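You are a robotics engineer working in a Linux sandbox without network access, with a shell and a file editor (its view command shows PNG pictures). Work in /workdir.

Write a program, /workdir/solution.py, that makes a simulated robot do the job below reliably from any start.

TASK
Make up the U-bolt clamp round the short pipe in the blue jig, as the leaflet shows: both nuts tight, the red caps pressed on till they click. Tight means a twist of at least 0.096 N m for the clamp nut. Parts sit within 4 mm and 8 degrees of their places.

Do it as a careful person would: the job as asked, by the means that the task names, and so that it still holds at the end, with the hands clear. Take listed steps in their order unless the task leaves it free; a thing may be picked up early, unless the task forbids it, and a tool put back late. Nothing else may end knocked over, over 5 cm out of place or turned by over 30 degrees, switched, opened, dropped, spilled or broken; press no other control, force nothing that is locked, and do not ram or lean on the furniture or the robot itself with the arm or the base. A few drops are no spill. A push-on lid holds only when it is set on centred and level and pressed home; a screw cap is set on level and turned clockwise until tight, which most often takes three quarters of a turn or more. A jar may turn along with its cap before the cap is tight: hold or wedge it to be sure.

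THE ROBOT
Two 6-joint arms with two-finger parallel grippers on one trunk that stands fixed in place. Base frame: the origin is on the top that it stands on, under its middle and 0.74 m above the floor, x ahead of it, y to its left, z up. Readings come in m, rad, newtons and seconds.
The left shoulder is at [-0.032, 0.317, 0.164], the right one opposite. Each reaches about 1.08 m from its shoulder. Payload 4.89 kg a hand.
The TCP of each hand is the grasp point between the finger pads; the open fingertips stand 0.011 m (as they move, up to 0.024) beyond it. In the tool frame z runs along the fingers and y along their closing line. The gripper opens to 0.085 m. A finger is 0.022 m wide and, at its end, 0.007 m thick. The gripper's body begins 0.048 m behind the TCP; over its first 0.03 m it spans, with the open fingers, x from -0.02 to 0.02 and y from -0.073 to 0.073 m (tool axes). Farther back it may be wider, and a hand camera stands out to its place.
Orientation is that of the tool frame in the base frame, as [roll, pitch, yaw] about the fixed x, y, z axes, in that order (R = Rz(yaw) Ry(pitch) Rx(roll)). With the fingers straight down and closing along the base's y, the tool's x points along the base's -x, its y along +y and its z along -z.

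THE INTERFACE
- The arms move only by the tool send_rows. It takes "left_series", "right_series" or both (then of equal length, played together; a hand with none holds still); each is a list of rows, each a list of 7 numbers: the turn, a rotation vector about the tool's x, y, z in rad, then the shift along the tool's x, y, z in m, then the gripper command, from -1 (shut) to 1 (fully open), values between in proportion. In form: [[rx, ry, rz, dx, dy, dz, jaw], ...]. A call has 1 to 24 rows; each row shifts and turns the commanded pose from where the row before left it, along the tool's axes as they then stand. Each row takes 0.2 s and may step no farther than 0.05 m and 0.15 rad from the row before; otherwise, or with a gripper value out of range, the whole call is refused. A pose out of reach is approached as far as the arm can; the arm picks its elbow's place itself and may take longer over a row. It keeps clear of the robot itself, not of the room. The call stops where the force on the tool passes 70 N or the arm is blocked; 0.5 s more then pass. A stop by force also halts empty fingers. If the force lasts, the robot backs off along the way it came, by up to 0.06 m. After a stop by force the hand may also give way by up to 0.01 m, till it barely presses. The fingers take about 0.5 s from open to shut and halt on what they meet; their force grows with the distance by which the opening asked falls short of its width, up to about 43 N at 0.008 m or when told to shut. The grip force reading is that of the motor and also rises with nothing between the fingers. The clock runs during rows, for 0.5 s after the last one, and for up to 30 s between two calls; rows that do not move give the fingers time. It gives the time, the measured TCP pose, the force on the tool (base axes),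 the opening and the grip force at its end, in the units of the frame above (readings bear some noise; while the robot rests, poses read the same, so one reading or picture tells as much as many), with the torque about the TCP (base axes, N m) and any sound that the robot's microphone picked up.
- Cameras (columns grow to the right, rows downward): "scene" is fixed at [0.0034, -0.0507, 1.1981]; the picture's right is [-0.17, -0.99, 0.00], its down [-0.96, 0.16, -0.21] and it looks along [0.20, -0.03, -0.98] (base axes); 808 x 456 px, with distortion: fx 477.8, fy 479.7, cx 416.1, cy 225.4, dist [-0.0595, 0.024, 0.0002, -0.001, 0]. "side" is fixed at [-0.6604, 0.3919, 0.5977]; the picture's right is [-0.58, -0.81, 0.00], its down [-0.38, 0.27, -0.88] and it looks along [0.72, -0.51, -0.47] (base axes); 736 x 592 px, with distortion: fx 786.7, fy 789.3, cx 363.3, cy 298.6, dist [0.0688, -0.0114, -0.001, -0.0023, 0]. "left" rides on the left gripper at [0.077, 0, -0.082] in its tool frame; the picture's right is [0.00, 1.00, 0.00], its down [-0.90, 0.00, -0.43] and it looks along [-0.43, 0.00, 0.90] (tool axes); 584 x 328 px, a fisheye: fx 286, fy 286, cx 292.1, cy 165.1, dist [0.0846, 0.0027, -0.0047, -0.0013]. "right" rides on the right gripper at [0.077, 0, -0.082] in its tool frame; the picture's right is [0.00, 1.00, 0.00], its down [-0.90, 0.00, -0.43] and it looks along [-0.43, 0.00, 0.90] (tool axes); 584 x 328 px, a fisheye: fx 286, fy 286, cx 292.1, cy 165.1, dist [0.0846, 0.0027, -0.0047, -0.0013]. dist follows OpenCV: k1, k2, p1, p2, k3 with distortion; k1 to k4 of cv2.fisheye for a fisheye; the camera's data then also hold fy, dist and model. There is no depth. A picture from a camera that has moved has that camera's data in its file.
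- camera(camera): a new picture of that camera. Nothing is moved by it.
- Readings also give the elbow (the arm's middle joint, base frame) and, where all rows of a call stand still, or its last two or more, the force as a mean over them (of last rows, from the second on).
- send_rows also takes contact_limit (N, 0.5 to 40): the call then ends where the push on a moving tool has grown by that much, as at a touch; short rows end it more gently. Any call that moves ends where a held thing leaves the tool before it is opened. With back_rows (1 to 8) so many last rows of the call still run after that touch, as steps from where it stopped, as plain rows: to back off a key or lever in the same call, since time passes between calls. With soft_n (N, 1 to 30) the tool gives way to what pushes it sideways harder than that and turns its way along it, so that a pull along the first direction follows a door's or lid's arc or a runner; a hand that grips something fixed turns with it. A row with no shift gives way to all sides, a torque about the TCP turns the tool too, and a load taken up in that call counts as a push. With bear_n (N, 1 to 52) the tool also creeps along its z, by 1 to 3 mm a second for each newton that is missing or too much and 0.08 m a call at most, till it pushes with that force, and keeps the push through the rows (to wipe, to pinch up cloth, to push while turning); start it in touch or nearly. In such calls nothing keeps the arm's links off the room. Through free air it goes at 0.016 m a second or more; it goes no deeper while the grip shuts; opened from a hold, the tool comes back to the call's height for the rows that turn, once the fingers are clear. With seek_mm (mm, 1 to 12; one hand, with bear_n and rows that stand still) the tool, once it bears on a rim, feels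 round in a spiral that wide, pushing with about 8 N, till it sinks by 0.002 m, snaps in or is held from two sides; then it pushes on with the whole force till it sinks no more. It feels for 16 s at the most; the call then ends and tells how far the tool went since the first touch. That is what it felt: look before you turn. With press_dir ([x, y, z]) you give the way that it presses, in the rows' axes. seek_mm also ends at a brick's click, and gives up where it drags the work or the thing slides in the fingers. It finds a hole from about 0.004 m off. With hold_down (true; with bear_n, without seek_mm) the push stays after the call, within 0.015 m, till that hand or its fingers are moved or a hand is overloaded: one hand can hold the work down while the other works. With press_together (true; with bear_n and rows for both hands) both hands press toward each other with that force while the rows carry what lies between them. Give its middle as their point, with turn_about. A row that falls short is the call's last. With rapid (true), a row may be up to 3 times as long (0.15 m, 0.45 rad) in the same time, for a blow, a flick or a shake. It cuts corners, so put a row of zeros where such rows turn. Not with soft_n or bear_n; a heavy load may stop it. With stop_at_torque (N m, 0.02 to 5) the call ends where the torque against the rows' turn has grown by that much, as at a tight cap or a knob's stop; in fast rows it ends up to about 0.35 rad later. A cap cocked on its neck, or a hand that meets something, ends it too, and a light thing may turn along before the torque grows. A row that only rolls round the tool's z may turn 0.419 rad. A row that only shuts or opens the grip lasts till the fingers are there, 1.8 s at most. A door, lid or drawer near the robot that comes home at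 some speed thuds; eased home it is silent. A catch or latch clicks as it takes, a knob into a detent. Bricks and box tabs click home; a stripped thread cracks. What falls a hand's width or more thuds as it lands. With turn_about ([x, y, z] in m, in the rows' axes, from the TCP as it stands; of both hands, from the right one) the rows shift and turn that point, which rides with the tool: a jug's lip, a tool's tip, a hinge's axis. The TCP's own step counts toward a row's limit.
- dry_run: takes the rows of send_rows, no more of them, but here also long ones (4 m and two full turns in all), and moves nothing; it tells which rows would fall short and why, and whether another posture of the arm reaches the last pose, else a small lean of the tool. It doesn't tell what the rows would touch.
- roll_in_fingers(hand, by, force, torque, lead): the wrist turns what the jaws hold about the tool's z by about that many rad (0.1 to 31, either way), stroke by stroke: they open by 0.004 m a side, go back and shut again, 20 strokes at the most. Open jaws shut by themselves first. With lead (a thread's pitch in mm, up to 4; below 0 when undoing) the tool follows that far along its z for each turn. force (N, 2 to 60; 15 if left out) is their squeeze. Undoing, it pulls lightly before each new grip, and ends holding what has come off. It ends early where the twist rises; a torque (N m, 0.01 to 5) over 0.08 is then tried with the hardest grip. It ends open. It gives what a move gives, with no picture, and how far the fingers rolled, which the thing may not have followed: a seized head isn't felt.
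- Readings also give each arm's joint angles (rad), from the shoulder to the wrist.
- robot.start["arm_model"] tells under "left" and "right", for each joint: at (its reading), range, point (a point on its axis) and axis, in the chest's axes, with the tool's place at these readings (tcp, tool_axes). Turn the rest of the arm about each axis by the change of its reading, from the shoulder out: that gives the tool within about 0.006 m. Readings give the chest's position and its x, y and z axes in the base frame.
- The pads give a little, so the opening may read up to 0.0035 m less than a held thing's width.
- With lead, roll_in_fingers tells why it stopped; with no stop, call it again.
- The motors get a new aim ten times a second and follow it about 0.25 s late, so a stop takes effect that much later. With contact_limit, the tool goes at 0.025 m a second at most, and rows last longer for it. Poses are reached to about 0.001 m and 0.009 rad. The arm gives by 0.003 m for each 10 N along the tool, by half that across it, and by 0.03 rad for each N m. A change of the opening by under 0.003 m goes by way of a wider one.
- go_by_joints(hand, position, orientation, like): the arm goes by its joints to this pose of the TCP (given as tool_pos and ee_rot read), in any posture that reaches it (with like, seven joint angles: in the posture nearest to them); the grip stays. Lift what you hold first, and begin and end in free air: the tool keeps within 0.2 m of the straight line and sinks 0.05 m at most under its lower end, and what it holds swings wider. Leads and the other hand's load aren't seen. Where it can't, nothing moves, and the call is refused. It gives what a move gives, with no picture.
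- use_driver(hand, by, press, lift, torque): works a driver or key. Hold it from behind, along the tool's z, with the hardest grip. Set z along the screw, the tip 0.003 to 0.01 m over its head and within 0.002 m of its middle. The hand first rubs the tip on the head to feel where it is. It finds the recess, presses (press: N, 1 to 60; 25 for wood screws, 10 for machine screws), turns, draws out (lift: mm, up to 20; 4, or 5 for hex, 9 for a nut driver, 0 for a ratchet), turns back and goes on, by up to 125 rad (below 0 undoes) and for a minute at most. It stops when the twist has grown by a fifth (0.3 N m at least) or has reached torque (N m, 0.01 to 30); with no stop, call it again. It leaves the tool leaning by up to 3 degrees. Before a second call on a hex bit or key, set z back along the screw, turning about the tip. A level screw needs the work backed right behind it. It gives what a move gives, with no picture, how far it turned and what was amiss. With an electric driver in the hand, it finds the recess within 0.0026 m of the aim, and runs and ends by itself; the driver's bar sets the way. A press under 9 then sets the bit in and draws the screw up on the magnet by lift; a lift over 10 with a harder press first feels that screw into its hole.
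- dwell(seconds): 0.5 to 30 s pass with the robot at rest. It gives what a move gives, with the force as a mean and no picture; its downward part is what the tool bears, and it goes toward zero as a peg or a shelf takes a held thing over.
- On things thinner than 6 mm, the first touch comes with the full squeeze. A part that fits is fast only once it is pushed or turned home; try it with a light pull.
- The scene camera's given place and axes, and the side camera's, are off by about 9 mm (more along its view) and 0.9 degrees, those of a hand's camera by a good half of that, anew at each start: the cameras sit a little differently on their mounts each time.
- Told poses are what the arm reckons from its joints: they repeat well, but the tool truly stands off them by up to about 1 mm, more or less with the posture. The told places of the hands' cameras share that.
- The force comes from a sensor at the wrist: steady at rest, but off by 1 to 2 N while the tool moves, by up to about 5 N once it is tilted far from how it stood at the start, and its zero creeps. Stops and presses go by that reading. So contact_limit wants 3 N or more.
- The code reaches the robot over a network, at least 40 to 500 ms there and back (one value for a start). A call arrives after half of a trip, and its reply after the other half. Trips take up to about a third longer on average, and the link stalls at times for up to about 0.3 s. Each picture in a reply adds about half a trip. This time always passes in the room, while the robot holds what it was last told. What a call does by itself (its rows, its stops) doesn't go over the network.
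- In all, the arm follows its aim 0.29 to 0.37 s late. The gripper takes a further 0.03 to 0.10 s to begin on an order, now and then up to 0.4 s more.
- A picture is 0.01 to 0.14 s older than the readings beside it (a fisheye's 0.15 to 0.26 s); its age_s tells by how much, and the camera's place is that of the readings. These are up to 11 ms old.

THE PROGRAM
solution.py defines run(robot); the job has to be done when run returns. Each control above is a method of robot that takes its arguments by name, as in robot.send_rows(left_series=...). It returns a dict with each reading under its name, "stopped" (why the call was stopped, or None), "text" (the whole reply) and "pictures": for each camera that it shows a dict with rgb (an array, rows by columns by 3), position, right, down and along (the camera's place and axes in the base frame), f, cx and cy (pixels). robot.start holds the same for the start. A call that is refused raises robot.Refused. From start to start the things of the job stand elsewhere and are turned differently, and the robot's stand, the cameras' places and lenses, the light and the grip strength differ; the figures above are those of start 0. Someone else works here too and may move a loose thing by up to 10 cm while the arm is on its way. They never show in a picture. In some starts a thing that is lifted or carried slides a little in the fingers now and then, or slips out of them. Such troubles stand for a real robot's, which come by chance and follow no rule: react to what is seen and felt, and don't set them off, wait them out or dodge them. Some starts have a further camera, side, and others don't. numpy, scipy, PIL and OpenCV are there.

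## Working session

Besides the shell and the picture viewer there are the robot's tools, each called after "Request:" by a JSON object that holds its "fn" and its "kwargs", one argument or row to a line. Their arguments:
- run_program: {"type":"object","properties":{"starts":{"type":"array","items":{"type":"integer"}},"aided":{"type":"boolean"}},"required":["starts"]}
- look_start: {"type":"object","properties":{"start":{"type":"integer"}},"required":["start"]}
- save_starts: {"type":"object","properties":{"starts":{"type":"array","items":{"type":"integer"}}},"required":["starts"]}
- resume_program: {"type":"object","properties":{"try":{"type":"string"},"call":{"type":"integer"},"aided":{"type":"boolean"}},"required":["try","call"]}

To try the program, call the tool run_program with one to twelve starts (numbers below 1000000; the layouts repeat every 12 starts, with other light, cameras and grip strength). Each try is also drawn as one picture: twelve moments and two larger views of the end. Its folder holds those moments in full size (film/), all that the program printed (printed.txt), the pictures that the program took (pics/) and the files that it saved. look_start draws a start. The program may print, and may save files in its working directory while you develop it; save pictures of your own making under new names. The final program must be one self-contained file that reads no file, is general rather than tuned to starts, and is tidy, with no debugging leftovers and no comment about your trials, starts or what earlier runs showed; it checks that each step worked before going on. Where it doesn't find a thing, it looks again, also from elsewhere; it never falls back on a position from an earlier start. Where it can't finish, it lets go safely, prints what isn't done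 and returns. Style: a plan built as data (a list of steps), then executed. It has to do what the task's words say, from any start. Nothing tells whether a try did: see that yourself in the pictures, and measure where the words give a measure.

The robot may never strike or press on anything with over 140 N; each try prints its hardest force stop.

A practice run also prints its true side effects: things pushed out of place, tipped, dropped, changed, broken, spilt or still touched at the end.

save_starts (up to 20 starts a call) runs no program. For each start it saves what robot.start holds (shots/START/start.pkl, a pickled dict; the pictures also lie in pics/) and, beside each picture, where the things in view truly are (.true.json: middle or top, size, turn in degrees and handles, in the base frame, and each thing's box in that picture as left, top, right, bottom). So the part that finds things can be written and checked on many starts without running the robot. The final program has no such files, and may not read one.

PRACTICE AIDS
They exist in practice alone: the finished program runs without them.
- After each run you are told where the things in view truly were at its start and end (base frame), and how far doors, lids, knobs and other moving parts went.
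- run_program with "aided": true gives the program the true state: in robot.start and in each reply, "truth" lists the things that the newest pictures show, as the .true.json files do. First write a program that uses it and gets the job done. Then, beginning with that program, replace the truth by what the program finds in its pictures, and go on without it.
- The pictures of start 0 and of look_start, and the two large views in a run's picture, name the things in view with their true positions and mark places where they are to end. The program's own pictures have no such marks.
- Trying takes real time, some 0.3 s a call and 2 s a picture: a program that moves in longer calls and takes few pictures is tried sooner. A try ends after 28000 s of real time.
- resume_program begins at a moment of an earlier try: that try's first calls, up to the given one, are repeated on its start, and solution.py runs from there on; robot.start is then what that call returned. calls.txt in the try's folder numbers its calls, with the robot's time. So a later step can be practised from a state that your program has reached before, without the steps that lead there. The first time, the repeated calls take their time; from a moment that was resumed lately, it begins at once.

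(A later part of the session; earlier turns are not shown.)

```bash
cd /workdir && cat src/e_arm.py
```

```text
# ---------------------------------------------------------------- driving an arm

CLICKS = 'click', 'snap'


class Arm:
    """One arm: its readings, its moves, its camera and what it holds."""

    def __init__(self, bench, hand):
        self.bench, self.hand = bench, hand
        self.aim, self.opening = self.tool, FULLY_OPEN
        self.lens = self.picture()
        self.mount = self.told_mount = inverse(self.tool) @ self.camera_pose(self.lens)
        self.jig = self.load = self.grasp = self.grip = None

    def read(self, name):
        return self.bench.readings[f'{self.hand}_{name}']

    @property
    def tool(self):
        turn = Rotation.from_euler('xyz', self.read('ee_rot')).as_rotvec()
        return frame(self.read('tool_pos'), turn)

    @property
    def joints(self):
        return np.delete(self.read('joint angles'), 2)

    @property
    def other(self):
        return next(arm for arm in self.bench.arms if arm is not self)

    @property
    def parked(self):
        return np.abs(self.joints - PARKED[self.hand]).max() < 0.15

    def effort(self, tools):
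        """How much moving it takes to get to each of these poses; those that failed cost more."""
        way = np.abs((backward(self.hand, tools) - self.joints) * JOINT_COST).sum(1)
        return way + (0 if self.other.parked else 3) + 60 * self.bench.misgiving(tools)

    def can_descend(self, tool, opening, without=(), gap=0.5 * MM, berth=0.007, up=Z):
        """Whether the hand can come down to this pose in a line, past all but these things."""
        joints = backward(self.hand, [moved(tool, rise * up) for rise in np.linspace(0, 0.125, 9)])
        if np.isnan(joints).any():
            return False
        things = self.bench.solids(*without) + [beyond(-Z, 0.0035 + gap)]
        space = replace(self.bench.space(self, opening), balls=hand_balls(opening),
                        things=things, gap=gap, berth=berth)
        return space.clearance(joints).min() > 0

    def may_descend(self, hover, tool, opening):
        """Whether the robot itself would let the hand go down from the one pose to the other."""
        self.other.park()
        self.jaws(opening)
        way = next(self.ways_to(backward(self.hand, hover)[0]), None)
        return way and self.may_follow(way + [tool @ frame(0.004 * Z)])

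    def may_follow(self, poses):
        rows = self.rows(poses[:-2:len(poses) // 22 + 1] + poses[-2:])
        return 'fall short' not in self.call('dry_run', **rows)['text']

    def call(self, control, **arguments):
        try:
            reply = getattr(self.bench.robot, control)(**arguments)
        except self.bench.robot.Refused as refusal:
            self.aim = self.tool
            raise Setback(f'the robot refused a move: {refusal}') from refusal
        self.bench.readings.update(reply)
        if any(word in str(reply.get('heard')) for word in CLICKS):
            self.bench.clicked.add(self.bench.working_on)
        return reply

    def rows(self, poses):
        return {f'{self.hand}_series': rows_between(self.aim, poses, self.opening)}

    def send(self, poses, **options):
        """Go through the poses. Returns whether a guarded move ended at a touch."""
        for first in range(0, len(poses), 24):
            part = poses[first:first + 24]
            reply = self.call('send_rows', **self.rows(part), **options)
            short = length(difference(part[-1], self.tool)[0]) > 0.012 and 'bear_n' not in options
            astray = reply['stopped'] or 'bear_n' in options or 'out of reach' in reply['text']
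            self.aim = self.tool if astray or short else part[-1]
            self.check_load()
            if reply['stopped'] and 'as much as was asked' in reply['stopped']:
                return True
            if reply['stopped'] or short:
                raise Setback(reply['stopped'] or f'the {self.hand} arm fell short')
        return False

    def check_load(self):
        if self.load and self.read('opening') < 0.4 * self.grasp.width + 0.6 * self.opening:
            thing, self.load = self.load, None
            self.bench.lose(thing, self.tool[:3, 3])
            raise Setback(f'the {thing.kind.name} slipped out of the fingers')

    def glide(self, goal, step=0.025):
        self.send(straight(self.aim, goal, step) + [goal])

    def feel(self, goal, force=4, step=0.004):
        """Move straight and slowly; returns whether something was touched on the way."""
        return self.send(straight(self.aim, goal, step) + [goal], contact_limit=force)

    def settle(self, goal):
        """Go to the goal, then take out what is left of the error."""
        self.glide(goal)
        for _ in range(3):
            error = difference(self.tool, goal)[0]
            if length(error * (1, 1, 0.5)) < 0.45 * MM:
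                break
            self.glide(moved(self.aim, error - 0.3 * MM * unit(error)))
        self.aim = goal
        if length(difference(self.tool, goal)[0]) > 0.002:
            self.aim = self.tool
            raise Setback(f'the {self.hand} arm fell short')

    def rise(self, height, up=Z):
        self.glide(moved(self.aim, max(height - self.aim[2, 3], 0) * up))

    def withdraw(self, height):
        """Rise out of the work, aslant if the robot stands in its own way."""
        rise = max(height - self.aim[2, 3], 0)
        drawn_back = self.aim @ frame(rise / self.aim[2, 2] * Z)
        for goal in around(moved(self.aim, rise * Z), 0.03) + [drawn_back]:
            if self.may_follow(straight(self.aim, goal, 0.01)):
                self.glide(goal, 0.01)
                return

    def jaws(self, opening):
        self.opening = opening
        self.send([self.aim])

    def release(self, opening):
        self.load = None
        self.jaws(min(opening, FULLY_OPEN))

    def press(self, force):
        """Bear on what the fingers touch, and draw back."""
        self.send([self.aim] * 8, bear_n=force)
        self.glide(moved(self.aim, 0.03 * Z))
        self.aim = self.tool

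    def roll(self, angle, torque, pitch):
        """Screw on what is between the fingers. Returns how far, and whether it met the torque."""
        reply = self.call('roll_in_fingers', hand=self.hand, by=angle, torque=torque,
                          lead=pitch / MM)
        self.aim = self.tool
        return reply['fingers rolled'], 'torque asked for' in (reply['stopped'] or '')

    def ways_to(self, goal):
        """Ways to these joint angles: with the usual berth, then a wide one, then a narrow one."""
        opening = max(self.opening, self.read('opening'))
        space = self.bench.space(self, opening, self.other.joints)
        for berth, rounds in ((space.berth, 150), (0.055, 150), (0.012, 600)):
            route = replace(space, berth=berth).route(self.joints, goal, rounds)
            if route:
                yield poses_along(self.hand, route)

    def follow(self, goal):
        way = None
        for way in self.ways_to(goal):
            if len(way) < 6 or self.may_follow(way):
                break
        if not way:
            raise Setback(f'the {self.hand} arm has no clear way')
        self.send(way)
        self.aim = self.tool

    def park(self):
        if not self.parked:
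            self.follow(PARKED[self.hand])

    def travel(self, tool):
        self.other.park()
        with self.bench.venture(tool):
            self.follow(backward(self.hand, tool)[0])

    def picture(self):
        return self.bench.robot.camera(camera=self.hand)['pictures'][self.hand]

    @staticmethod
    def camera_pose(picture):
        axes = np.column_stack([picture['right'], picture['down'], picture['along']])
        return frame(picture['position'], Rotation.from_matrix(axes).as_rotvec())

    def screens(self, tool, opening, joints):
        """The parts of the robot that may stand in this camera's way."""
        own = capsule_solids(arm_capsules(self.hand, joints)[:3])
        return fingers_shape(opening).solids_at(tool) + own + STANDING[self.other.hand]

    def look(self):
        picture, tool = self.picture(), self.tool
        tool[:3, :3] = (self.camera_pose(picture) @ inverse(self.told_mount))[:3, :3]
        screens = self.screens(tool, self.read('opening'), self.joints)
        return View(self, tool, screens, picture['rgb'])


STANDING = {hand: capsule_solids(np.vstack([MAST[:4], arm_capsules(hand, joints)[:3]]))
            for hand, joints in PARKED.items()}


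def over(place, height, yaw, tilt=0.0):
    """A tool pose with the fingers down, tilted about their closing line."""
    return frame((place[0], place[1], height), yaw * Z) @ DOWN @ turned(Y, tilt)
```

```bash
cd /workdir && cat src/g_handling.py
```

```text
# ---------------------------------------------------------------- handling

HEADROOM, HOVER_HEIGHT, STAND_OFF, SQUEEZE = 0.026, 0.15, 0.045, 0.011
TILTS = PI / 32 * np.array([-8, -6, -4, -3, -2, 0, 2, 3, 4, 6, 8])
ASIDES = MM * np.array([-8, -6, -4, 0, 4, 6, 8])
BEND = frame(0.041 * Z)


@dataclass
class Grasp:
    """A way to take a thing.

    local is the tool's pose in the frame of the thing, once that is spun about its z. Unless the
    grasp is final, the thing is put down again in the pose rest, at some better place. The hand
    comes straight down, or aslant along its fingers to get in under something.
    """
    thing: Thing
    hold: Hold
    spin: float
    local: np.ndarray
    rest: np.ndarray
    final: bool
    arm: Arm = None
    roomy: bool = True
    aslant: bool = False

    @property
    def tool(self):
        return self.thing.pose @ turned(Z, self.spin) @ self.local

    @property
    def width(self):
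        return self.hold.span * MM

    @property
    def opening(self):
        return self.width + (0.017 if self.roomy else 0.008)

    @property
    def way_up(self):
        return self.tool[:3, 2] / self.tool[2, 2] if self.aslant else Z

    @property
    def hover(self):
        return self.raised(max(HOVER_HEIGHT - self.tool[2, 3], STAND_OFF + 0.03))

    def raised(self, rise):
        return moved(self.tool, rise * self.way_up)

    def possible(self):
        arm, near = self.arm, self.raised(STAND_OFF)
        margins = (0.003, 0.018) if self.roomy else ()
        if not arm.can_descend(self.tool, self.opening, [self.thing], *margins, up=self.way_up):
            return False
        sight = Sight(arm, near, arm.screens(near, self.opening, backward(arm.hand, near)[0]))
        return sight.displays(self.thing, arm.bench.hiding(self.thing), 0.7)


def grasps(thing):
    """Ways to take a thing, each with its cost: tilted, off centre or shallow ones cost more.

    The dearest are those that only move a tumbled thing as it lies.
    """
    kind, better = thing.kind, thing.rest
    for hold, spin, tilt, aside, as_it_lies in itertools.product(
            kind.holds, turns(kind.folds), TILTS, ASIDES,
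            {False, not (thing.upright or thing.fallen)}):
        local, makeshift = hold.tool(tilt, aside), hold is not kind.holds[0]
        final = not makeshift and (kind is UBOLT or not (tilt or aside))
        pose = thing.pose @ turned(Z, spin)
        rest = moved(pose, -thing.centre * (1, 1, 0)) if as_it_lies else better
        tools = np.array([pose] + [rest] * (not final)) @ local
        if tools[0, 2, 2] < -0.65 and tools[-1, 2, 2] < -0.5 and abs(tools[0, 2, 1]) < 0.6:
            half = hold.span * MM / 2
            tips = carry(tools, corners((-0.011, 0.011), (-half, half), [fingertip(2 * half)]))
            short = max(0, *(tips[..., 2].min(1) - 0.5 * MM) / tools[:, 2, 2])
            if short < (hold.depth - hold.least) * MM:
                cost = (70 * (not final) + 40 * makeshift + 80 * as_it_lies + 20 * tilt ** 2
                        + 40 * tools[0, 2, 2] + 800 * abs(aside) + 4000 * short)
                yield cost, Grasp(thing, hold, spin, local @ frame(-short * Z), rest, final)


def choose_grasp(bench, step):
    """The cheapest possible grasp of a part for this step, unlike any that has failed."""
    options = []
    for thing in bench.known(step.kind):
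        for (cost, grasp), arm in itertools.product(grasps(thing), bench.arms):
            tool = grasp.tool
            stretch = max(length(tool[:3, 3] - arm_root(arm.hand)) - 0.5, 0)
            cost += arm.effort(tool)[0] + 25 * stretch
            if np.isfinite(cost):
                slants = {False, tool[2, 2] > -0.99 and thing.centre[2] < 0.025}
                options += [(cost + 12 * (not roomy) + 30 * aslant,
                             replace(grasp, arm=arm, roomy=roomy, aslant=aslant))
                            for roomy in (True, False) for aslant in slants]
    for _, grasp in sorted(options, key=lambda option: option[0]):
        if (grasp.possible() and (not grasp.final or seats(grasp.arm, step, grasp.local))
                and grasp.arm.may_descend(grasp.hover, grasp.tool, grasp.opening)):
            return grasp
    for thing in bench.known(step.kind):
        bench.forget(thing)
    raise Setback(f'neither hand can get at the {step.kind.name}')


def seats(arm, step, hold):
    """The poses of the step's seat that the arm can reach with this hold, the nearest first."""
    poses = [arm.jig @ step.seat @ turned(Z, yaw) for yaw in turns(2)]
    work = [*arm.bench.known(JIG), *arm.bench.known(step.kind), *arm.bench.mounted.values()]
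    poses = [pose for pose in poses if arm.can_descend(pose @ hold, step.kind.width + 0.012, work)]
    return sorted(poses, key=lambda pose: arm.effort(pose @ hold)[0])


def pick_up(grasp):
    arm, thing, bench = grasp.arm, grasp.thing, grasp.arm.bench
    with bench.venture(grasp.tool):
        come_down(grasp)
        close_on(grasp)
    bench.things.remove(thing)
    arm.grasp, arm.load = grasp, Thing(thing.kind, thing.pose @ turned(Z, grasp.spin))
    arm.grip = inverse(at_height(grasp.tool, arm.tool[2, 3])) @ arm.load.pose
    arm.glide(moved(arm.aim, 0.02 * grasp.way_up), 0.006)
    arm.rise(carrying(arm, arm.load.pose)[2, 3], grasp.way_up)


def come_down(grasp):
    """Bring the open fingers down round a thing, looking twice on the way."""
    arm, thing, bench = grasp.arm, grasp.thing, grasp.arm.bench
    arm.opening = grasp.opening
    arm.travel(grasp.hover)
    for _ in range(2):
        bench.review(arm.look())
        if thing not in bench.things:
            raise Setback(f'the {thing.kind.name} is not where it was seen')
        near = grasp.raised(STAND_OFF)
        if not arm.may_follow(straight(arm.aim, near, 0.01) + straight(near, grasp.tool, 0.01)):
            raise Setback(f'the {thing.kind.name} lies too near the robot for this grasp')
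        if arm.feel(near, 5):
            raise Setback(f'something is in the way to the {thing.kind.name}')
    arm.settle(grasp.raised(STAND_OFF - 0.005))
    bench.views = []
    if arm.feel(grasp.tool) and arm.tool[2, 3] > grasp.tool[2, 3] + 0.002:
        raise Setback(f'the fingers met something over the {thing.kind.name}')


def close_on(grasp):
    """Grip a thing; to get hold of a flat one, the fingertips must bear on the bench."""
    arm, flat = grasp.arm, grasp.thing.centre[2] < 0.003
    if flat:
        arm.glide(moved(arm.aim, -0.0045 * Z), 0.002)
    arm.jaws(grasp.width - (0.004 if flat else SQUEEZE))
    if not -0.003 < arm.read('opening') - grasp.width < 0.002:
        arm.bench.forget(grasp.thing)
        raise Setback(f'the fingers did not close squarely on the {grasp.thing.kind.name}')


def carrying(arm, pose, headroom=HEADROOM):
    """The tool's pose that holds the load over this pose, so much higher than the work."""
    lift = arm.bench.top + headroom - arm.load.kind.underside(pose)
    return moved(pose, lift * Z) @ inverse(arm.grip)


def lower(arm, pose):
    """Feel the load straight down to the pose; returns how far above it the load has stopped.

    Where it rubs on the way, the hand goes on from where that has pushed it to.
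    """
    force, pace = (7, 0.003) if arm.load.kind.large else (3, 0.0015)
    left = (arm.tool @ arm.grip - pose)[2, 3]
    for _ in range(8):
        arm.feel(moved(arm.aim, -(left + 0.004) * Z), force, pace)
        before, left = left, (arm.tool @ arm.grip - pose)[2, 3]
        if left < 0.003 or before - left < 0.5 * MM or pose[2, 3] + left > arm.bench.top - 0.004:
            break
    return left


def measure_grip(arm, view, felt=False):
    """See how the load sits in the fingers now.

    A picture does not tell how far off the load is. Unless that has just been felt, a small
    shift is taken to be across the fingers, and a large one to be a slide along them.
    """
    kind, held = arm.load.kind, np.array(arm.grasp.hold.point) * MM
    shifts = [x * X for x in (0, 1.5, -1.5, -3)]
    shifts += [z * Z for z in range(4, 25 if kind.large else 9, 3)]
    starts = [view.tool @ frame(shift * MM) @ arm.grip for shift in shifts]
    if arm.load.fallen:
        starts += [view.tool @ moved(arm.grip @ frame(held), turn=swing * Y) @ frame(-held)
                   for swing in np.arange(-0.8, 0.81, 0.08)]
    slack = [0.003, 0.0003, 0, 0, 0.04 * kind.large, 0.03 * (kind is UBOLT)]
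    pose, backing = best_fit(view, kind.shape, starts, slack, axes=view.tool[:3, :3])
    if backing > 0.33:
        grip = inverse(view.tool) @ pose
        shift, ray = carry(grip, held) - [carry(arm.grip, held), arm.mount[:3, 3]]
        across, along = (ray * shift[axis] / ray[axis] for axis in (2, 0))
        slid = not felt and (shift - across)[0] > 1.8 * MM
        arm.grip = moved(grip, -(along if slid else across))


def measure_studs(arm, view):
    """How the U-bolt's tips stand off their place, as a motion.

    The loose U-bolt has some play in the jig, and the tight clamp can roll about the pipe.
    """
    upright = arm.jig @ BEND
    starts, slack = around(upright, 0.0012), [0.001, 0.002, 0, 0, 0, 0.02]
    if arm.load.kind is CAP:
        starts = [upright @ turned(X, roll) for roll in np.linspace(-0.1, 0.1, 9)]
        slack = [0.001, 0, 0, 0.04, 0, 0.02]
    screens = arm.load.kind.shape.solids_at(view.tool @ arm.grip)
    screens += [solid for thing in arm.bench.mounted.values() if thing.kind in (NUT, CAP)
                for solid in thing.solids]
    pose, backing = best_fit(view, STUD_TIPS, starts, slack, screens, reaches=(3, 2, 1.5))
    return pose @ inverse(upright) if backing > 0.4 else np.eye(4)


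def free_place(arm):
    """A clear place for the load, where it can be taken again: in the best way, or from above."""
    bench, kind, start = arm.bench, arm.load.kind, arm.load.centre
    rest, spots = arm.grasp.rest, bench.grid(0.025)
    lying = Thing(kind, rest)
    if lying.tipping:
        lying.pose = kind.resting()
        rest = moved(rest, (carry(lying.pose - rest, -kind.radius * X)[0], 0, 0))
    room = solid_distances(spots + 0.004 * Z, bench.solids()).min(1)
    needed = length(carry(lying.pose, kind.shape.vertices)[:, :2]).max() + 0.012
    spots = spots[(room > needed) & (spots[:, 0] > 0.1)]
    spots = sorted(spots, key=lambda spot: length(spot - bench.middle) + length(spot - start))
    retakes = [grasp.tool for _, grasp in sorted(grasps(lying), key=lambda option: option[0])]
    steepest = min(retakes, key=lambda tool: round(tool[2, 2], 2))
    opening = min(kind.width + 0.025, FULLY_OPEN)
    fits = functools.partial(arm.can_descend, opening=opening, gap=0.01, berth=0.018)
    for again, spot in itertools.product((retakes[:2], [steepest]), spots):
        places = np.array([frame(spot, yaw * Z) for yaw in turns(12)])
        tools = places @ rest @ inverse(arm.grip)
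        for row in arm.effort(tools).argsort():
            pose, tool = places[row] @ rest, tools[row]
            if (bench.misgiving(tool) < 0.02 and fits(tool) and any(map(fits, places[row] @ again))
                    and arm.may_descend(carrying(arm, pose), tool, arm.opening)):
                return pose
    raise Setback(f'there is no free place for the {kind.name}')


def put_down(arm, pose):
    bench, thing = arm.bench, Thing(arm.load.kind, pose)
    with bench.venture(pose @ inverse(arm.grip)):
        arm.travel(carrying(arm, pose))
        if arm.load.upright:
            measure_grip(arm, arm.look())
        arm.feel(moved(pose, 0.012 * Z) @ inverse(arm.grip))
        lower(arm, pose)
    if thing.tipping:
        bench.lose(thing, thing.centre)
    else:
        bench.things.append(thing)
    bench.failed.clear()
    arm.release(arm.grasp.width + 0.012)
    arm.rise(HOVER_HEIGHT)


def fetch(bench, step):
    """Get the step's part into a hand, upright; an awkward one goes by way of a free place."""
    kind = step.kind
    for _ in range(12):
        arm = next((arm for arm in bench.arms if arm.load), None)
        if arm and arm.grasp.final:
            return arm
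        if arm:
            put_down(arm, free_place(arm))
        elif bench.search(LOOSE, lambda: bench.known(kind), bench.last_seen.get(kind)):
            pick_up(choose_grasp(bench, step))
        else:
            raise bench.relent([kind])
    raise Setback(f'the {kind.name} could not be taken upright')
```

```bash
cd /workdir && cat src/h_task.py; cat dev/case.py dev/resume.py
```

```text
# ---------------------------------------------------------------- the job

ATTEMPTS = 10
PITCH = 1.75 * MM
NUT_HOME, NUT_HEIGHT, CAP_TOP = 0.0745, 0.01, 0.1026
SNUG, TIGHT = 0.07, 0.18
POKES = MM * np.array([0 * X, 0 * X, X, -X, Y, -Y, 2 * X, -2 * X])


@dataclass(eq=False)
class Step:
    """One step of the job, with the place (mm) and the turn of its part in the jig's frame."""
    name: str
    action: object
    kind: Kind = None
    place: tuple = (0, 0, 0)
    yaw: float = 0.0

    @property
    def seat(self):
        return frame(np.array(self.place) * MM, self.yaw * Z)


def find_jig(bench, step):
    for arm in bench.arms:
        if not arm.parked:
            arm.rise(OVERVIEW_HEIGHT)
    if all(arm.jig is None for arm in bench.arms):
        bench.things = bench.known(LEAFLET)
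    if not bench.search(FIXTURES, lambda: not any(map(bench.missing, FIXTURES)),
                        bench.middle + 0.15 * X, height=OVERVIEW_HEIGHT):
        raise bench.relent(list(filter(bench.missing, FIXTURES)))
    for arm in sorted(bench.arms, key=lambda arm: arm.parked):
        if arm.jig is None:
            for view in bench.calibrate(arm):
                bench.review(view)


def find_parts(bench, step):
    bench.search(LOOSE, lambda: not any(map(bench.missing, LOOSE)))
    absent = [kind for kind in LOOSE if kind not in STANDS and bench.missing(kind)]
    if absent:
        raise bench.relent(absent)


def mount(bench, step):
    if step not in bench.mounted:
        arm = fetch(bench, step)
        bench.working_on = step.place
        insert(arm, step)
    return inspect(bench, step)


def lay_pipe(bench, step):
    """Mount the pipe, and slide it along its bed till it is seen to lie in the middle."""
    hold = PIPE.holds[0].tool()
    for _ in range(4):
        seen = mount(bench, step)
        arm = bench.working_arm
        seat = nearest_seat(arm, step, hold)
        off = (inverse(seat) @ seen)[0, 3]
        if abs(off) < 1.4 * MM:
            return
        tool = seat @ frame(min(off, 0) * X) @ hold
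        arm.opening = PIPE.width + 0.012
        arm.travel(at_height(tool, HOVER_HEIGHT))
        arm.settle(at_height(tool, STUD_HEIGHT + 0.03))
        if arm.feel(tool):
            raise Setback('the fingers do not go down beside the pipe')
        arm.jaws(PIPE.width - 0.004)
        arm.settle(moved(arm.tool, -off * seat[:3, 0]))
        arm.release(PIPE.width + 0.012)
        arm.rise(HOVER_HEIGHT)
    raise Setback('the pipe does not stay in the middle')


def insert(arm, step):
    """Line the load up by sight and feel it down onto its seat; try a little aside if it balks."""
    bench, kind, felt = arm.bench, step.kind, False
    for poke in POKES:
        seat = nearest_seat(arm, step, inverse(arm.grip))
        arm.travel(carrying(arm, seat) @ frame(0.03 * Y * (kind in (PIPE, SADDLE))))
        view = arm.look()
        measure_grip(arm, view, felt)
        aim = moved(line_up(arm, view, seat), poke)
        arm.glide(carrying(arm, aim))
        arm.settle(carrying(arm, aim, 0.008))
        left = lower(arm, aim)
        if left < 0.0045:
            bench.mounted[step] = Thing(kind, aim)
            arm.release(kind.width + 0.012)
            arm.rise(HOVER_HEIGHT)
            return
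        excess = aim[2, 3] + left - bench.top
        felt = excess > 1.5 * MM
        if felt:
            arm.grip = moved(arm.grip, -excess * arm.tool[2, :3])
        arm.rise(carrying(arm, aim)[2, 3])
    arm.grasp.final = kind is UBOLT
    raise Setback(f'the {kind.name} does not go down onto its seat')


def line_up(arm, view, seat):
    """Where to aim the load. The pipe is held by one end and rocks toward the other as it lands."""
    aim = seat if arm.load.kind is UBOLT else measure_studs(arm, view) @ seat
    if arm.load.kind is PIPE:
        return aim @ frame(((inverse(aim) @ seat)[0, 3] - 1.5 * MM) * X)
    return aim


def nearest_seat(arm, step, hold):
    for seat in seats(arm, step, hold):
        return seat
    raise Setback(f'the {arm.hand} hand cannot reach the place of the {step.kind.name}')


def inspect(bench, step):
    """Look, from several sides if need be, whether the part lies on its seat; returns its pose."""
    arm, thing, kind = bench.working_arm, bench.mounted[step], step.kind
    slack = [0.002, 0.002, 0.001 * (kind is not PIPE), 0, 0, 0.05 * (kind.folds != ROUND)]
    starts, weights = around(thing.pose, 0.0015), X + Y + Z
    if kind is PIPE:
        starts, weights = [thing.pose @ frame(x * MM * X) for x in range(-12, 13, 3)], Y
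    arm.opening = FULLY_OPEN
    for tool in sorted(bench.jig_lookouts(arm), key=lambda tool: arm.effort(tool)[0]):
        arm.travel(tool)
        view, screens = arm.look(), bench.solids(thing)
        pose, backing = best_fit(view, kind.shape, starts, slack, screens, reaches=(3, 2, 1.5))
        off = (inverse(thing.pose) @ pose)[:3, 3] * weights
        if backing > 0.42 and view.coloured(kind, pose, screens) and length(off) < 0.004:
            return pose
    del bench.mounted[step]
    bench.lose(thing, thing.centre)
    raise Setback(f'the {kind.name} does not lie on its seat')


def stand_over(bench, step, opening):
    """Bring the empty hand over the step's stud; returns the arm and its pose there."""
    arm = bench.working_arm
    tool = at_height(nearest_seat(arm, step, step.kind.holds[0].tool()) @ DOWN, HOVER_HEIGHT)
    arm.opening = opening
    arm.travel(tool)
    return arm, tool


def screw(bench, step, angle, torque):
    """Turn a nut by the angle, or till it resists. Returns whether it stood fast."""
    arm, tool = stand_over(bench, step, NUT.width + 0.012)
    reach = fingertip(NUT.width)
    working = at_height(tool, NUT_HOME + 0.0015 + PITCH * angle / (2 * PI) + reach)
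    arm.settle(at_height(tool, STUD_HEIGHT + 0.003 + reach))
    if arm.feel(working) and arm.tool[2, 3] > working[2, 3] + 0.002:
        raise Setback('the fingers do not go down beside the nut')
    rolled, resisted = arm.roll(angle, torque, PITCH)
    if arm.read('opening') < NUT.width + 0.006:
        raise Setback('there is no nut between the fingers')
    if resisted:
        arm.glide(at_height(arm.aim, NUT_HOME + NUT_HEIGHT + 0.004 + reach))
        arm.jaws(NUT.width - 0.0045)
        if arm.read('opening') > NUT.width - 0.0025:
            raise Setback('the nut binds before it is down')
        arm.jaws(NUT.width + 0.012)
        bench.mounted[step].pose = at_height(bench.mounted[step].pose, NUT_HOME)
    arm.rise(HOVER_HEIGHT)
    return resisted and rolled < 0.5


def run_down(bench, step):
    for angle, nut in itertools.product((16, 15), bench.mounted):
        if nut.kind is NUT:
            screw(bench, nut, angle, SNUG)


def tighten(bench, step):
    """Turn the nuts by turns, so that the saddle stays level, till neither gives any more."""
    for _ in range(6):
        if all([screw(bench, nut, 4, TIGHT) for nut in bench.mounted if nut.kind is NUT]):
            return
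    raise Setback('the nuts do not come tight')


def press_cap(bench, step):
    """Press on the cap with the shut fingertips till its click is heard."""
    top, bench.working_on = CAP_TOP + fingertip(MM), step.place
    for force in (9, 16, 25):
        arm, tool = stand_over(bench, step, MM)
        arm.settle(at_height(tool, top + 0.01))
        arm.feel(at_height(tool, top - 0.006), 3, 0.0015)
        arm.press(force)
        if step.place in bench.clicked:
            return
    raise Setback('the cap does not click')


def set_upright(bench, step):
    """The clamp can roll in the jig: nudge it to and fro between the open fingers, ever less."""
    arm, tool = stand_over(bench, step, FULLY_OPEN)
    astride = at_height(tool, CAP_TOP - 0.008 + fingertip(FULLY_OPEN))
    arm.settle(moved(astride, 0.016 * Z))
    if arm.feel(astride):
        raise Setback('the fingers do not go down beside the caps')
    for sway in (11, -10.2, 9.4, -8.6, 7.8, 0):
        arm.glide(astride @ frame(sway * MM * Y), 0.002)
    arm.rise(HOVER_HEIGHT)
    view = arm.look()
    for seat in (arm.jig @ done.seat for done in bench.mounted if done.kind is CAP):
        cap = bench.match(view, Thing(CAP, seat), ())
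        if cap.support < 0.4 or abs((inverse(seat) @ cap.pose)[1, 3]) > 0.0025:
            raise Setback('the clamp does not stand upright')


def put_back(bench, step):
    """If a falling part has knocked this stand aside, set it where it was."""
    kind, home = step.kind, bench.homes.get(step.kind)
    for _ in range(3):
        if home is None or stands_at(bench, kind, home):
            return
        shift, turn = difference(np.eye(4), inverse(bench.working_arm.jig) @ home)
        arm = fetch(bench, replace(step, place=shift / MM, yaw=turn[2]))
        put_down(arm, home @ turned(Z, PI * (arm.load.pose[:3, 0] @ home[:3, 0] < 0)))
    raise Setback(f'the {kind.name} does not stay in its place')


def stands_at(bench, kind, pose):
    """Look afresh whether the stand of this kind has about this pose."""
    if bench.working_arm.load:
        return False
    for stand in bench.known(kind):
        bench.forget(stand)
    if not bench.search(STANDS, lambda: bench.known(kind), pose[:3, 3]):
        raise bench.relent([kind])
    off = inverse(pose) @ bench.known(kind)[0].pose
    return length(off[:2, 3]) < 0.03 and abs(off[1, 0]) < 0.3


def stand_back(bench, step):
    for arm in bench.arms:
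        arm.park()
    if not all(arm.parked for arm in bench.arms):
        raise Setback('a hand is not clear')


PLAN = [
    Step('find the jig', find_jig),
    Step('find the parts', find_parts),
    Step('stand the U-bolt in the jig', mount, UBOLT, (0, 0, 7)),
    Step('lay the pipe between its legs', lay_pipe, PIPE, (0, 0, 20.5)),
    Step('put the saddle over the legs', mount, SADDLE, (0, 0, 55), PI / 2),
    Step('put on the left washer', mount, WASHER, (0, 28, 71.5)),
    Step('put on the right washer', mount, WASHER, (0, -28, 71.5)),
    Step('put on the left nut', mount, NUT, (0, 28, 85)),
    Step('put on the right nut', mount, NUT, (0, -28, 85)),
    Step('run both nuts down', run_down),
    Step('tighten both nuts', tighten),
    Step('put on the left cap', mount, CAP, (0, 28, 88)),
    Step('put on the right cap', mount, CAP, (0, -28, 88)),
    Step('press the left cap till it clicks', press_cap, CAP, (0, 28, 88)),
    Step('press the right cap till it clicks', press_cap, CAP, (0, -28, 88)),
    Step('set the clamp upright', set_upright, CAP, (0, 0, 88)),
    Step('leave the pipe rest in its place', put_back, PIPE_REST),
    Step('leave the holder in its place', put_back, HOLDER),
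    Step('leave the washer board in its place', put_back, BOARD),
    Step('clear the hands', stand_back),
]


def back_off(bench):
    """Let go of whatever is not properly held, and draw the hands up out of the work."""
    for arm in bench.arms:
        if arm.load:
            arm.withdraw(carrying(arm, arm.aim @ arm.grip)[2, 3])
        elif arm.aim[2, 3] < HOVER_HEIGHT:
            arm.release(arm.read('opening') + 0.008 * (arm.read('grasp_force') > 3))
            arm.withdraw(HOVER_HEIGHT)


def give_up(bench, step):
    """Put back what is in a hand, and clear the hands."""
    for arm in bench.arms:
        if arm.load:
            put_down(arm, arm.load.pose)
    stand_back(bench, step)


def carry_out(bench, step):
    for attempt in range(ATTEMPTS):
        try:
            if attempt:
                back_off(bench)
            step.action(bench, step)
            return True
        except Setback as setback:
            print(f'{step.name}: {setback}')
    return False


def run(robot):
    bench = Bench(robot)
    for done, step in enumerate(PLAN):
        if not carry_out(bench, step):
            carry_out(bench, Step('let go', give_up))
            print('Not done: ' + '; '.join(step.name for step in PLAN[done:-1] or [step]))
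            return
    print('The clamp is made up: both nuts are tight and both caps have clicked.')
def run(robot):
    d={'207':'056_start207','79':'054_start79'}[os.getcwd().split('start')[-1]]
    b=rebuilt(robot,d,999)
    b.things=[t for t in b.things if t.kind in STANDS+FIXTURES]
    true={t.kind:t.pose for t in b.things if t.kind in STANDS}
    b.homes={k:moved(p,(0.03,0.03*np.sign(p[1,3]),0),0.5*Z) for k,p in true.items()}
    go_on(b,'leave the pipe rest in its place','leave the washer board in its place')
    print([(t.kind.name,t.pose[:2,3]) for t in b.things])
    b.homes=true
    for n in ('holder','pipe rest','washer board'): go_on(b,*[f'leave the {n} in its place']*2)
    go_on(b,'clear the hands')
# development only: rebuild the bench from a saved view, and go on from a step
def rebuilt(robot,d,call):
    f=[f for f in sorted(glob.glob(f'/workdir/runs/{d}/v*.pkl')) if int(f.split('/')[-1][1:4])<=call][-1]; p=pickle.load(open(f,'rb')); cal=pickle.load(open(f'/workdir/runs/{d}/cal.pkl','rb'))
    b=Bench(robot); K={k.name:k for k in LOOSE+(JIG,LEAFLET)}
    for a in b.arms: a.mount,a.jig=cal[a.hand]; a.opening=a.read('opening')
    b.things=[Thing(K[n],P) for n,P in p['things']]
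    for s,(n,P) in zip([s for s in PLAN if s.action in (mount,lay_pipe)],p['mounted']): b.mounted[s]=Thing(K[n],P)
    return b
def go_on(b,name,last=None):
    names=[s.name for s in PLAN]
    for s in PLAN[names.index(name):names.index(last)+1 if last else None]:
        if not carry_out(b,s): print('FAILED',s.name); return False
    return True
exec(open('/workdir/dev/case.py').read())
```

```bash
cd /workdir && cat src/f_bench.py; grep -n "STANDS" -B30 -A8 src/b_shapes.py | sed -n 1,120p
```

```text
# ---------------------------------------------------------------- the bench

OVERVIEW_HEIGHT, SEARCH_HEIGHT = 0.37, 0.2
JIG_HEIGHT, STUD_HEIGHT = 0.058, 0.096
NARROW = 0.004


class Bench:
    """The two arms, and what is known of the things in front of them."""

    def __init__(self, robot):
        self.robot, self.readings = robot, dict(robot.start)
        self.arms = [Arm(self, hand) for hand in HANDS]
        self.things, self.mounted, self.last_seen, self.tumbled = [], {}, {}, set()
        self.views, self.failed, self.clicked, self.working_on = [], [], set(), None
        self.needed, self.homes = {kind: kind.support for kind in FIXTURES + LOOSE}, {}

    @property
    def working_arm(self):
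        return min(self.arms, key=lambda arm: arm.parked)

    def known(self, kind):
        return [thing for thing in self.things if thing.kind is kind]

    @property
    def everything(self):
        return self.things + list(self.mounted.values())

    def missing(self, kind):
        loads = [arm.load for arm in self.arms if arm.load]
        return sum(thing.kind is kind for thing in self.everything + loads) < kind.count

    def solids(self, *without):
        things = [thing for thing in self.everything if thing not in without]
        return [solid for thing in things for solid in thing.solids]

    def lose(self, thing, place):
        """A thing has fallen near this place; note where the stands were before that."""
        for stand in self.things:
            if stand.kind in STANDS:
                self.homes.setdefault(stand.kind, stand.pose)
        self.last_seen[thing.kind] = place
        self.tumbled.add(thing.kind)

    def relent(self, kinds):
        """These were sought in vain: from now on, take fainter and tumbled ones too."""
        for kind in kinds:
            self.needed[kind] = max(0.92 * self.needed[kind], 0.75 * kind.support)
            self.tumbled.add(kind)
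        return Setback('not to be seen: ' + ', '.join(kind.name for kind in kinds))

    @contextlib.contextmanager
    def venture(self, tool):
        """Remember the tool's pose if what is tried there fails."""
        try:
            yield
        except Setback:
            self.failed.append(tool)
            raise

    def misgiving(self, tools):
        """How like each of these poses is to those that have failed."""
        tools, total = np.reshape(tools, (-1, 4, 4)), 0
        for failed in self.failed:
            shift = tools[:, :3, 3] - failed[:3, 3]
            turn = Rotation.from_matrix(tools[:, :3, :3] @ failed[:3, :3].T).as_rotvec()
            total += np.exp(-length(shift) / 0.012 - length(turn * (5, 5, 0.5)))
        return total

    @property
    def middle(self):
        return next((jig.pose[:3, 3] for jig in self.known(JIG)), 0.15 * X - 0.1 * Y)

    @property
    def top(self):
        """The height of the work in the jig."""
        return STUD_HEIGHT if self.mounted else JIG_HEIGHT

    def grid(self, step):
        """Points all over the work area, which lies round the jig."""
        ticks = np.arange(-0.24 + step / 2, 0.33, step), np.arange(-0.45 + step / 2, 0.52, step)
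        return self.middle + corners(*ticks, [0])

    def space(self, arm, opening, other=None):
        """The arm's obstacles on a journey; it also keeps above whatever may have been moved."""
        x, y, _ = self.middle
        room = [beyond(Y, y + 0.615), beyond(X, x + 0.45),
                hull(corners((x - 0.02, 1), (-1.5, y - 0.53), (0, 0.27))),
                hull(corners((-0.1, 1), (-1.5, y - 0.53), (0, 0.06)))]
        room += next((leaflet.solids for leaflet in self.known(LEAFLET)),
                     [hull(corners((0.25, 1), (-0.6, 0.6), (0, 0.28)))])
        other = PARKED[arm.other.hand] if other is None else other
        capsules = np.vstack([MAST, arm_capsules(arm.other.hand, other)])
        balls = hand_balls(opening)
        work = corners((-0.042, 0.042), (-0.046, 0.046), (0, self.top + 0.004))
        things = [beyond(-Z, -0.1 if self.missing(UBOLT) else -0.05), hull(self.middle + work)]
        things += [solid for tall in self.known(UBOLT) + self.known(PIPE) for solid in tall.solids]
        if arm.load:
            points = carry(arm.grip, arm.load.kind.shape.vertices)
            balls = np.vstack([balls, np.insert(points[::len(points) // 50 + 1], 3, 0, axis=1)])
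        return Space(arm.hand, balls, capsules, room, things, 0.012, 0.03)

    def match(self, view, thing, screens):
        """Fit a thing that rests near its pose."""
        if thing.fallen:
            return fit_fallen(self.views, thing, screens)
        return fit_resting(view, thing, screens, thing.kind is UBOLT and UBOLT in self.tumbled)

    def review(self, view, kinds=LOOSE):
        """Bring what is known up to date with a picture.

        A cap on its side looks much like a standing one, so that takes a better fit after a fall.
        """
        self.views = self.views[-9:] + [view]
        for thing in [thing for thing in self.things if thing.kind in kinds]:
            if thing in self.things and view.displays(thing, self.hiding(thing), 0.65):
                find = self.match(view, thing, self.solids(thing))
                doubtful = thing.kind is CAP and CAP in self.tumbled and thing.upright
                if find.support > (0.8 if doubtful else 0.55) * thing.kind.support:
                    thing.pose, thing.support = find.pose, find.support
                else:
                    self.forget(thing)
        edge_map = functools.cache(lambda masked: view.edge_map(self.solids() if masked else ()))
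        for kind in filter(self.missing, kinds):
            masked = 0 if kind in self.tumbled else len(self.things)
            guesses = self.guesses(view, kind, edge_map(masked))
            finds = [self.match(view, guess, self.solids()) for guess in guesses]
            for find in sorted(finds, key=lambda find: -find.support):
                if (find.support > self.needed[kind] and self.missing(kind)
                        and self.plausible(view, find) and self.laden(view, find)):
                    self.things = [thing for thing in self.things if not clash(thing, find)]
                    self.things.append(find)

    def forget(self, thing):
        """Drop a thing that is not where it was; its stand may have been moved with it."""
        self.things = [other for other in self.things
                       if other.kind is JIG or not (other is thing or other.bears(thing))]
        self.last_seen[thing.kind] = thing.centre

    def hiding(self, thing):
        """The solids that may hide a thing, apart from those of its own stand."""
        stands = [other for other in self.things if other.bears(thing)]
        return self.solids(thing, *stands)

    def plausible(self, view, find):
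        """A find has its colour, is in plain sight, and stands in nothing surer than itself."""
        if find.fallen:
            return True
        surer = [thing for thing in self.everything
                 if thing.kind not in LOOSE or thing.support >= min(find.support, 0.7)]
        return (view.coloured(find.kind, find.pose, self.solids())
                and view.displays(find, self.hiding(find), 0.78)
                and solid_distances(FEET, find.solids).min() > 0.035
                and not any(clash(thing, find) for thing in surer))

    def laden(self, view, stand):
        """Whether a stand shows one of the parts that must still be on it, if there are any."""
        parts = [part for part in stand.loads if stand.kind is not JIG
                 and self.missing(part.kind) and part.kind not in self.tumbled]
        finds = [self.match(view, part, self.solids() + stand.solids) for part in parts]
        return not parts or any(find.support > self.needed[find.kind] for find in finds)

    def guesses(self, view, kind, edge_map):
        """Likely places of such a thing: on the stand made for it, or anywhere on the bench."""
        stands = [thing for thing in self.things if thing.kind is not JIG or kind in self.tumbled]
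        sources = [[part.pose for stand in stands for part in stand.loads if part.kind is kind]]
        if kind in self.tumbled or kind not in (UBOLT, WASHER):
            tumbles = ((),) * (kind is not UBOLT) + kind.tumbles * (kind in self.tumbled)
            sources += [view.proposals(edge_map, kind.shape, kind.lies(*tumble), self.grid(0.07))
                        for tumble in tumbles]
        for poses in sources:
            finds = [Thing(kind, pose) for pose in poses]
            if finds and finds[0].fallen:
                finds.sort(key=lambda find: -view.gleam(kind.shape, find.pose[None])[0])
            yield from itertools.islice((find for find in finds if self.plausible(view, find)), 3)

    def lookouts(self, height):
        """Poses from which either hand can look at the bench."""
        tools = np.array([over(place, height, yaw, 0.25)
                          for place in self.grid(0.1) for yaw in turns(4)])
        for arm in self.arms:
            joints = backward(arm.hand, tools)
            for row in np.flatnonzero(self.space(arm, NARROW).clearance(joints) > 0):
                yield Sight(arm, tools[row], arm.screens(tools[row], NARROW, joints[row]))

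    def search(self, kinds, enough, near=None, looks=14, height=SEARCH_HEIGHT):
        """Look where most is left unseen, again and again, till enough has been found."""
        if enough():
            return True
        spots = self.grid(0.035)
        odds = 0.2 + np.exp(-(length(spots - self.middle) / 0.35) ** 2)
        if near is not None:
            odds += 40 * np.exp(-(length((spots - near)[:, :2]) / 0.11) ** 2)
        sights, solids = list(self.lookouts(height)), self.solids()
        cover = np.array([sight.covers(spots, solids) for sight in sights])
        for _ in range(min(looks, len(sights))):
            effort = np.array([sight.arm.effort(sight.tool)[0] for sight in sights])
            best = (cover @ odds / (6 + effort)).argmax()
            arm = sights[best].arm
            arm.opening = NARROW
            arm.travel(sights[best].tool)
            self.review(arm.look(), kinds)
            if enough():
                return True
            odds[cover[best]] *= 0.15
            cover[best] = False
        return False

    def jig_lookouts(self, arm):
        """Poses that show the jig from all round, and in different parts of the picture."""
        space, tools = replace(self.space(arm, FULLY_OPEN), berth=0.015), []
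        for yaw, side in zip(turns(4), (1, 1, -1, -1)):
            options = [over(self.middle, 0.14, yaw) @ frame((-0.025, side * aside, 0))
                       for aside in (0.06, -0.06, 0)]
            tools += [tool for tool in options if space.clearance_at(tool)[0] > 0][:1 + (yaw == PI)]
        return tools

    def calibrate(self, arm):
        """Learn how the camera sits on the hand, and the jig's pose; returns the views taken."""
        jig, tools, arm.opening = self.known(JIG)[0], self.jig_lookouts(arm), FULLY_OPEN
        if len(tools) < 3:
            raise Setback(f'the {arm.hand} hand cannot get over the jig')
        views = []
        for tool in sorted(tools, key=lambda tool: backward(arm.hand, tool)[0, 5]):
            arm.travel(tool)
            views.append(arm.look())
        arm.jig = jig.pose = adjust_mount(arm, views, JIG.shape, jig.pose)
        return views
257-
258-
259-ROUND, TOPPLED = 12, ((PI / 2, 0),)
260-OVERTURNED = (PI, 0), (PI / 2, PI / 2)
261-PROPPED = TOPPLED + ((1.15, 0), (2, 0), (0.7, 0), (PI / 2, 0.55), (PI / 2, -0.55))
262-UBOLT_HOLDS = (Hold((0, 0, 76), 68, 12), Hold((0, 0, 42), 68, 5, PI / 2 * Y),
263-               Hold((0, 0, 6), 12, 5, unit(X + Y + Z) * 2 * PI / 3),
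264-               *(Hold((0, y, z), 12, 5, PI / 2 * Y) for y in (-28, 28) for z in (44, 70)))
265-PIPE_HOLDS = (Hold((-29, 0, 21), 42, 9),
266-              *(Hold((x, 0, 21), 42, 5, lean * X) for x in (-29, 0) for lean in (-0.35, 0, 0.35)))
267-SADDLE_HOLDS = (*(Hold((x, 0, 12.5), 26, 3.5) for x in (0, -28, 28)),
268-                Hold((20, 0, 10), 26, 3, PI * Y),
269-                *(Hold((33, 3 * s, 12.5), 8, 6, PI * unit(Z + s * Y)) for s in (-1, 1)))
270-NUT_HOLDS = Hold((0, 0, 7.5), 19, 5.5), Hold((0, 0, 7.5), 21, 5.5, PI / 6 * Z)
271-CAP_HOLDS = (Hold((0, 0, 8), 16, 4.5, least=-1), Hold((0, 0, 6.4), 16, 4.5, PI * Y, least=-1),
272-             Hold((0, 0, 7), 16, 4.5, PI / 2 * Y), Hold((0, 0, 7), 15, 4.5, PI / 2 * X))
273-UBOLT = Kind('U-bolt', ubolt_shape(), 'steel', 2, 1, UBOLT_HOLDS, PROPPED, support=0.53)
274-PIPE = Kind('pipe', pipe_shape(), 'steel', 2, 1, PIPE_HOLDS, support=0.54)
275-SADDLE = Kind('saddle', saddle_shape(), 'yellow', 2, 1, SADDLE_HOLDS, OVERTURNED, support=0.66)
276-WASHER = Kind('washer', washer_shape(), 'steel', ROUND, 2, (Hold((0, 0, 1.25), 24, 3.75),))
277-NUT = Kind('nut', nut_shape(), 'steel', 6, 2, NUT_HOLDS, support=0.53)
278-CAP = Kind('cap', cap_shape(), 'red', ROUND, 2, CAP_HOLDS, TOPPLED + ((PI, 0),))
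279-JIG = Kind('jig', jig_shape(), 'blue', 2, carries=((UBOLT, (0, 0, 0.007)),))
280-LEAFLET = Kind('leaflet', leaflet_shape(), 'white', 1, support=0.66)
281-PIPE_REST = Kind('pipe rest', rest_shape(), 'wood', 2, 1, (Hold((0, 0, 12), 60, 6),))
282-HOLDER = Kind('holder', holder_shape(), 'black', 2, 1, (Hold((0, 34, 40), 28, 8, PI / 2 * Z),),
283-              carries=((UBOLT, (0, 0, 0.007)),))
284-BOARD = Kind('washer board', board_shape(), 'grey', 2, 1, (Hold((0, 0, 9), 60, 5, PI / 2 * Z),),
285-             carries=((WASHER, (0, -0.028, 0.026)), (WASHER, (0, 0.028, 0.026))))
286-FIXTURES = (LEAFLET, JIG)
287:STANDS = (PIPE_REST, HOLDER, BOARD)
288-LOOSE = (BOARD, WASHER, HOLDER, UBOLT, PIPE_REST, SADDLE, CAP, NUT, PIPE)
289-STUD_TIPS = stud_tips_shape()
290-
291-
292-@dataclass(eq=False)
293-class Thing:
294-    kind: Kind
295-    pose: np.ndarray
```

```bash
cd /workdir && cat runs/059_start207/printed.txt | tail -30; tail -50 runs/059_start207/log.txt | cut -c1-220
```

```text
  File "solution.py", line 2101, in go_on
    if not carry_out(b,s): print('FAILED',s.name); return False
           ~~~~~~~~~^^^^^
  File "solution.py", line 2072, in carry_out
    log('STEP',step.name,f'#{Dev.n}'); return _carry(b,step)
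                                              ~~~~~~^^^^^^^^
  File "solution.py", line 2004, in carry_out
    step.action(bench, step)
    ~~~~~~~~~~~^^^^^^^^^^^^^
  File "solution.py", line 1934, in put_back
    put_down(arm, home @ turned(Z, PI * (arm.load.pose[:3, 0] @ home[:3, 0] < 0)))
    ~~~~~~~~^^^^^^^^^^^^^^^^^^^^^^^^^^^^^^^^^^^^^^^^^^^^^^^^^^^^^^^^^^^^^^^^^^^^^^
  File "solution.py", line 1685, in put_down
    arm.travel(carrying(arm, pose))
    ~~~~~~~~~~^^^^^^^^^^^^^^^^^^^^^
  File "solution.py", line 1178, in travel
    self.follow(backward(self.hand, tool)[0])
    ~~~~~~~~~~~^^^^^^^^^^^^^^^^^^^^^^^^^^^^^^
  File "solution.py", line 1163, in follow
    for way in self.ways_to(goal):
               ~~~~~~~~~~~~^^^^^^
  File "solution.py", line 1157, in ways_to
    route = replace(space, berth=berth).route(self.joints, goal, rounds)
  File "solution.py", line 945, in route
    if self.passable(start, goal, least):
       ~~~~~~~~~~~~~^^^^^^^^^^^^^^^^^^^^
  File "solution.py", line 938, in passable
    count = int(np.abs((end - start) * JOINT_COST).sum() / 0.025) + 2
            ~~~^^^^^^^^^^^^^^^^^^^^^^^^^^^^^^^^^^^^^^^^^^^^^^^^^^
ValueError: cannot convert float NaN to integer
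#45 glide<settle<settle r 1123.9 cpu11 [229.5 148.2  95.6] F [-0.1, -0.5, 0.0] op 0.0449 0.2  
#46 glide<settle<settle r 1125.2 cpu11 [229.7 146.7  95.7] F [-0.4, -0.4, -0.4] op 0.0449 0.0  
#47 feel<come_down<pick_up r 1128.5 cpu11 [229.9 146.8  56.2] F [-0.2, -0.4, -0.2] op 0.0449 0.1  
#48 jaws<close_on<pick_up r 1129.8 cpu11 [229.8 146.8  56.4] F [-0.9, -1.4, -0.4] op 0.0281 29.7  
#49 glide<pick_up<pick_up r 1131.7 cpu11 [230.1 146.5  76.8] F [-0.3, -0.7, -8.5] op 0.0281 29.3  
#50 glide<rise<pick_up r 1133.8 cpu11 [230.1 146.  179.4] F [-0.2, -0.6, -10.0] op 0.0281 29.4  
#51 follow<travel<put_down r 1135.7 cpu11 [276.6 181.7 179.3] F [-1.2, -1.5, -9.0] op 0.0281 30.0  
#52 look put_down<put_back<carry_out
    FIT measure_grip v52 holder 0.47 d [1.4 0.  4. ] [0.  3.9 0. ] true-fit [7.8 0.1 9.3] tilt 22
    GRIP holder est [1.1 0.2 3.2] true-est [ 6.4 -0.  11.1] tilt 22 yaw 0 toolx [ 0.5 -0.9]
#53 feel<put_down<put_back r 1141.6 cpu11 [277.1 181.3  93. ] F [-0.3, -0.5, -8.7] op 0.0281 30.0 TOUCH 
#54 feel<lower<lower r 1143.1 cpu11 [277.4 181.4  92.1] F [-0.1, -0.8, -8.1] op 0.0281 30.1 TOUCH 
#55 feel<lower<lower r 1144.5 cpu11 [277.5 181.5  90.6] F [0.0, -0.8, -9.4] op 0.0281 29.7 TOUCH 
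#56 feel<lower<lower r 1146.0 cpu11 [277.7 181.2  91. ] F [-0.4, -0.9, -8.8] op 0.0281 29.5 TOUCH 
    LOWER holder left 34.5
#57 jaws<release<put_down r 1147.3 cpu11 [276.5 181.2  91.4] F [-0.1, -1.3, 0.0] op 0.0396 0.0  
#58 glide<rise<put_down r 1149.0 cpu11 [276.7 181.  150. ] F [-0.1, -0.8, -0.7] op 0.0399 0.1  
#60 follow<travel<search r 1153.9 cpu13 [198.8 271.2 199.3] F [-0.9, -0.9, -0.7] op 0.0036 0.1  
#61 look search<stands_at<put_back
    keep v61 pipe rest [228.  321.2] 0.71 err 2.4
    scan v61 holder [267.3 200.4] 0.95 err 0.5
    scan v61 holder [258.1 217.1] 0.58 err 19.2
STEP leave the washer board in its place #61
#63 follow<travel<search r 1160.4 cpu16 [200.  -29.9 200.4] F [-1.3, 0.0, -0.3] op 0.0036 0.0  
#64 look search<stands_at<put_back
    keep v64 holder [268.1 201.9] 0.96 err 2.2
    scan v64 washer board [ 164.2 -170.1] 0.95 err 0.3
    scan v64 washer board [ 160.9 -196.3] 0.54 err 26.4
    scan v64 washer board [ 160.1 -202.1] 0.53 err 32.4
#66 follow<park<may_descend r 1168.3 cpu18 [-104.8 -182.8  707.3] F [-0.2, -1.5, -1.2] op 0.0036 0.0  
#67 follow<park<may_descend r 1170.4 cpu18 [-210.7 -318.6  707.2] F [-0.5, -1.0, -0.4] op 0.0036 0.1  
#68 jaws<may_descend<choose_grasp l 1171.8 cpu18 [-73.8 169.9 708.6] F [-0.1, 0.0, 0.2] op 0.0768 0.0  
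GRASP washer board left 0 plain roomy [ 164. -170.   23.] [-0.  0. -1.]
#71 follow<travel<come_down l 1177.9 cpu18 [ 164.2 -170.1  149.9] F [-0.1, 0.2, 0.0] op 0.0768 0.0  
#72 follow<travel<come_down l 1179.0 cpu18 [ 164.2 -170.2  150.1] F [0.1, 0.0, 0.1] op 0.0768 0.2  
#73 look come_down<pick_up<pick_up
    keep v73 washer board [ 164.4 -169.7] 0.74 err 0.5
#75 feel<come_down<pick_up l 1185.0 cpu18 [ 163.6 -170.    68.2] F [0.1, 0.7, -0.3] op 0.0768 0.0  
#76 look come_down<pick_up<pick_up
    keep v76 washer board [ 164.  -168.7] 0.91 err 1.3
#78 feel<come_down<pick_up l 1186.8 cpu18 [ 163.5 -168.8   68.1] F [-0.1, -0.1, -0.2] op 0.0768 0.1  
    AIM [ 164.  -168.7   62.8]
#79 glide<settle<settle l 1188.1 cpu18 [ 163.4 -168.9   63. ] F [-0.3, 0.0, 0.3] op 0.0768 0.1  
#80 glide<settle<settle l 1189.4 cpu18 [ 163.4 -168.9   63. ] F [-0.1, 0.1, 0.2] op 0.0768 0.0  
#81 glide<settle<settle l 1190.7 cpu18 [ 163.4 -168.9   63. ] F [-0.2, 0.1, 0.2] op 0.0768 0.0  
#82 glide<settle<settle l 1192.0 cpu18 [ 165.  -168.7   63. ] F [-0.2, 0.5, 0.2] op 0.0768 0.1  
#83 feel<come_down<pick_up l 1195.0 cpu18 [ 164.2 -168.5   22.6] F [-0.1, 0.1, 0.2] op 0.0768 0.0  
#84 jaws<close_on<pick_up l 1196.4 cpu18 [ 164.2 -168.5   23. ] F [0.4, 0.0, -0.5] op 0.06 29.7  
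#85 glide<pick_up<pick_up l 1198.3 cpu18 [ 164.1 -168.4   43.2] F [-0.5, -0.1, -1.2] op 0.06 29.3  
#86 glide<rise<pick_up l 1200.4 cpu18 [ 164.5 -168.3  144.9] F [-0.3, 0.4, -1.4] op 0.06 30.1  
```

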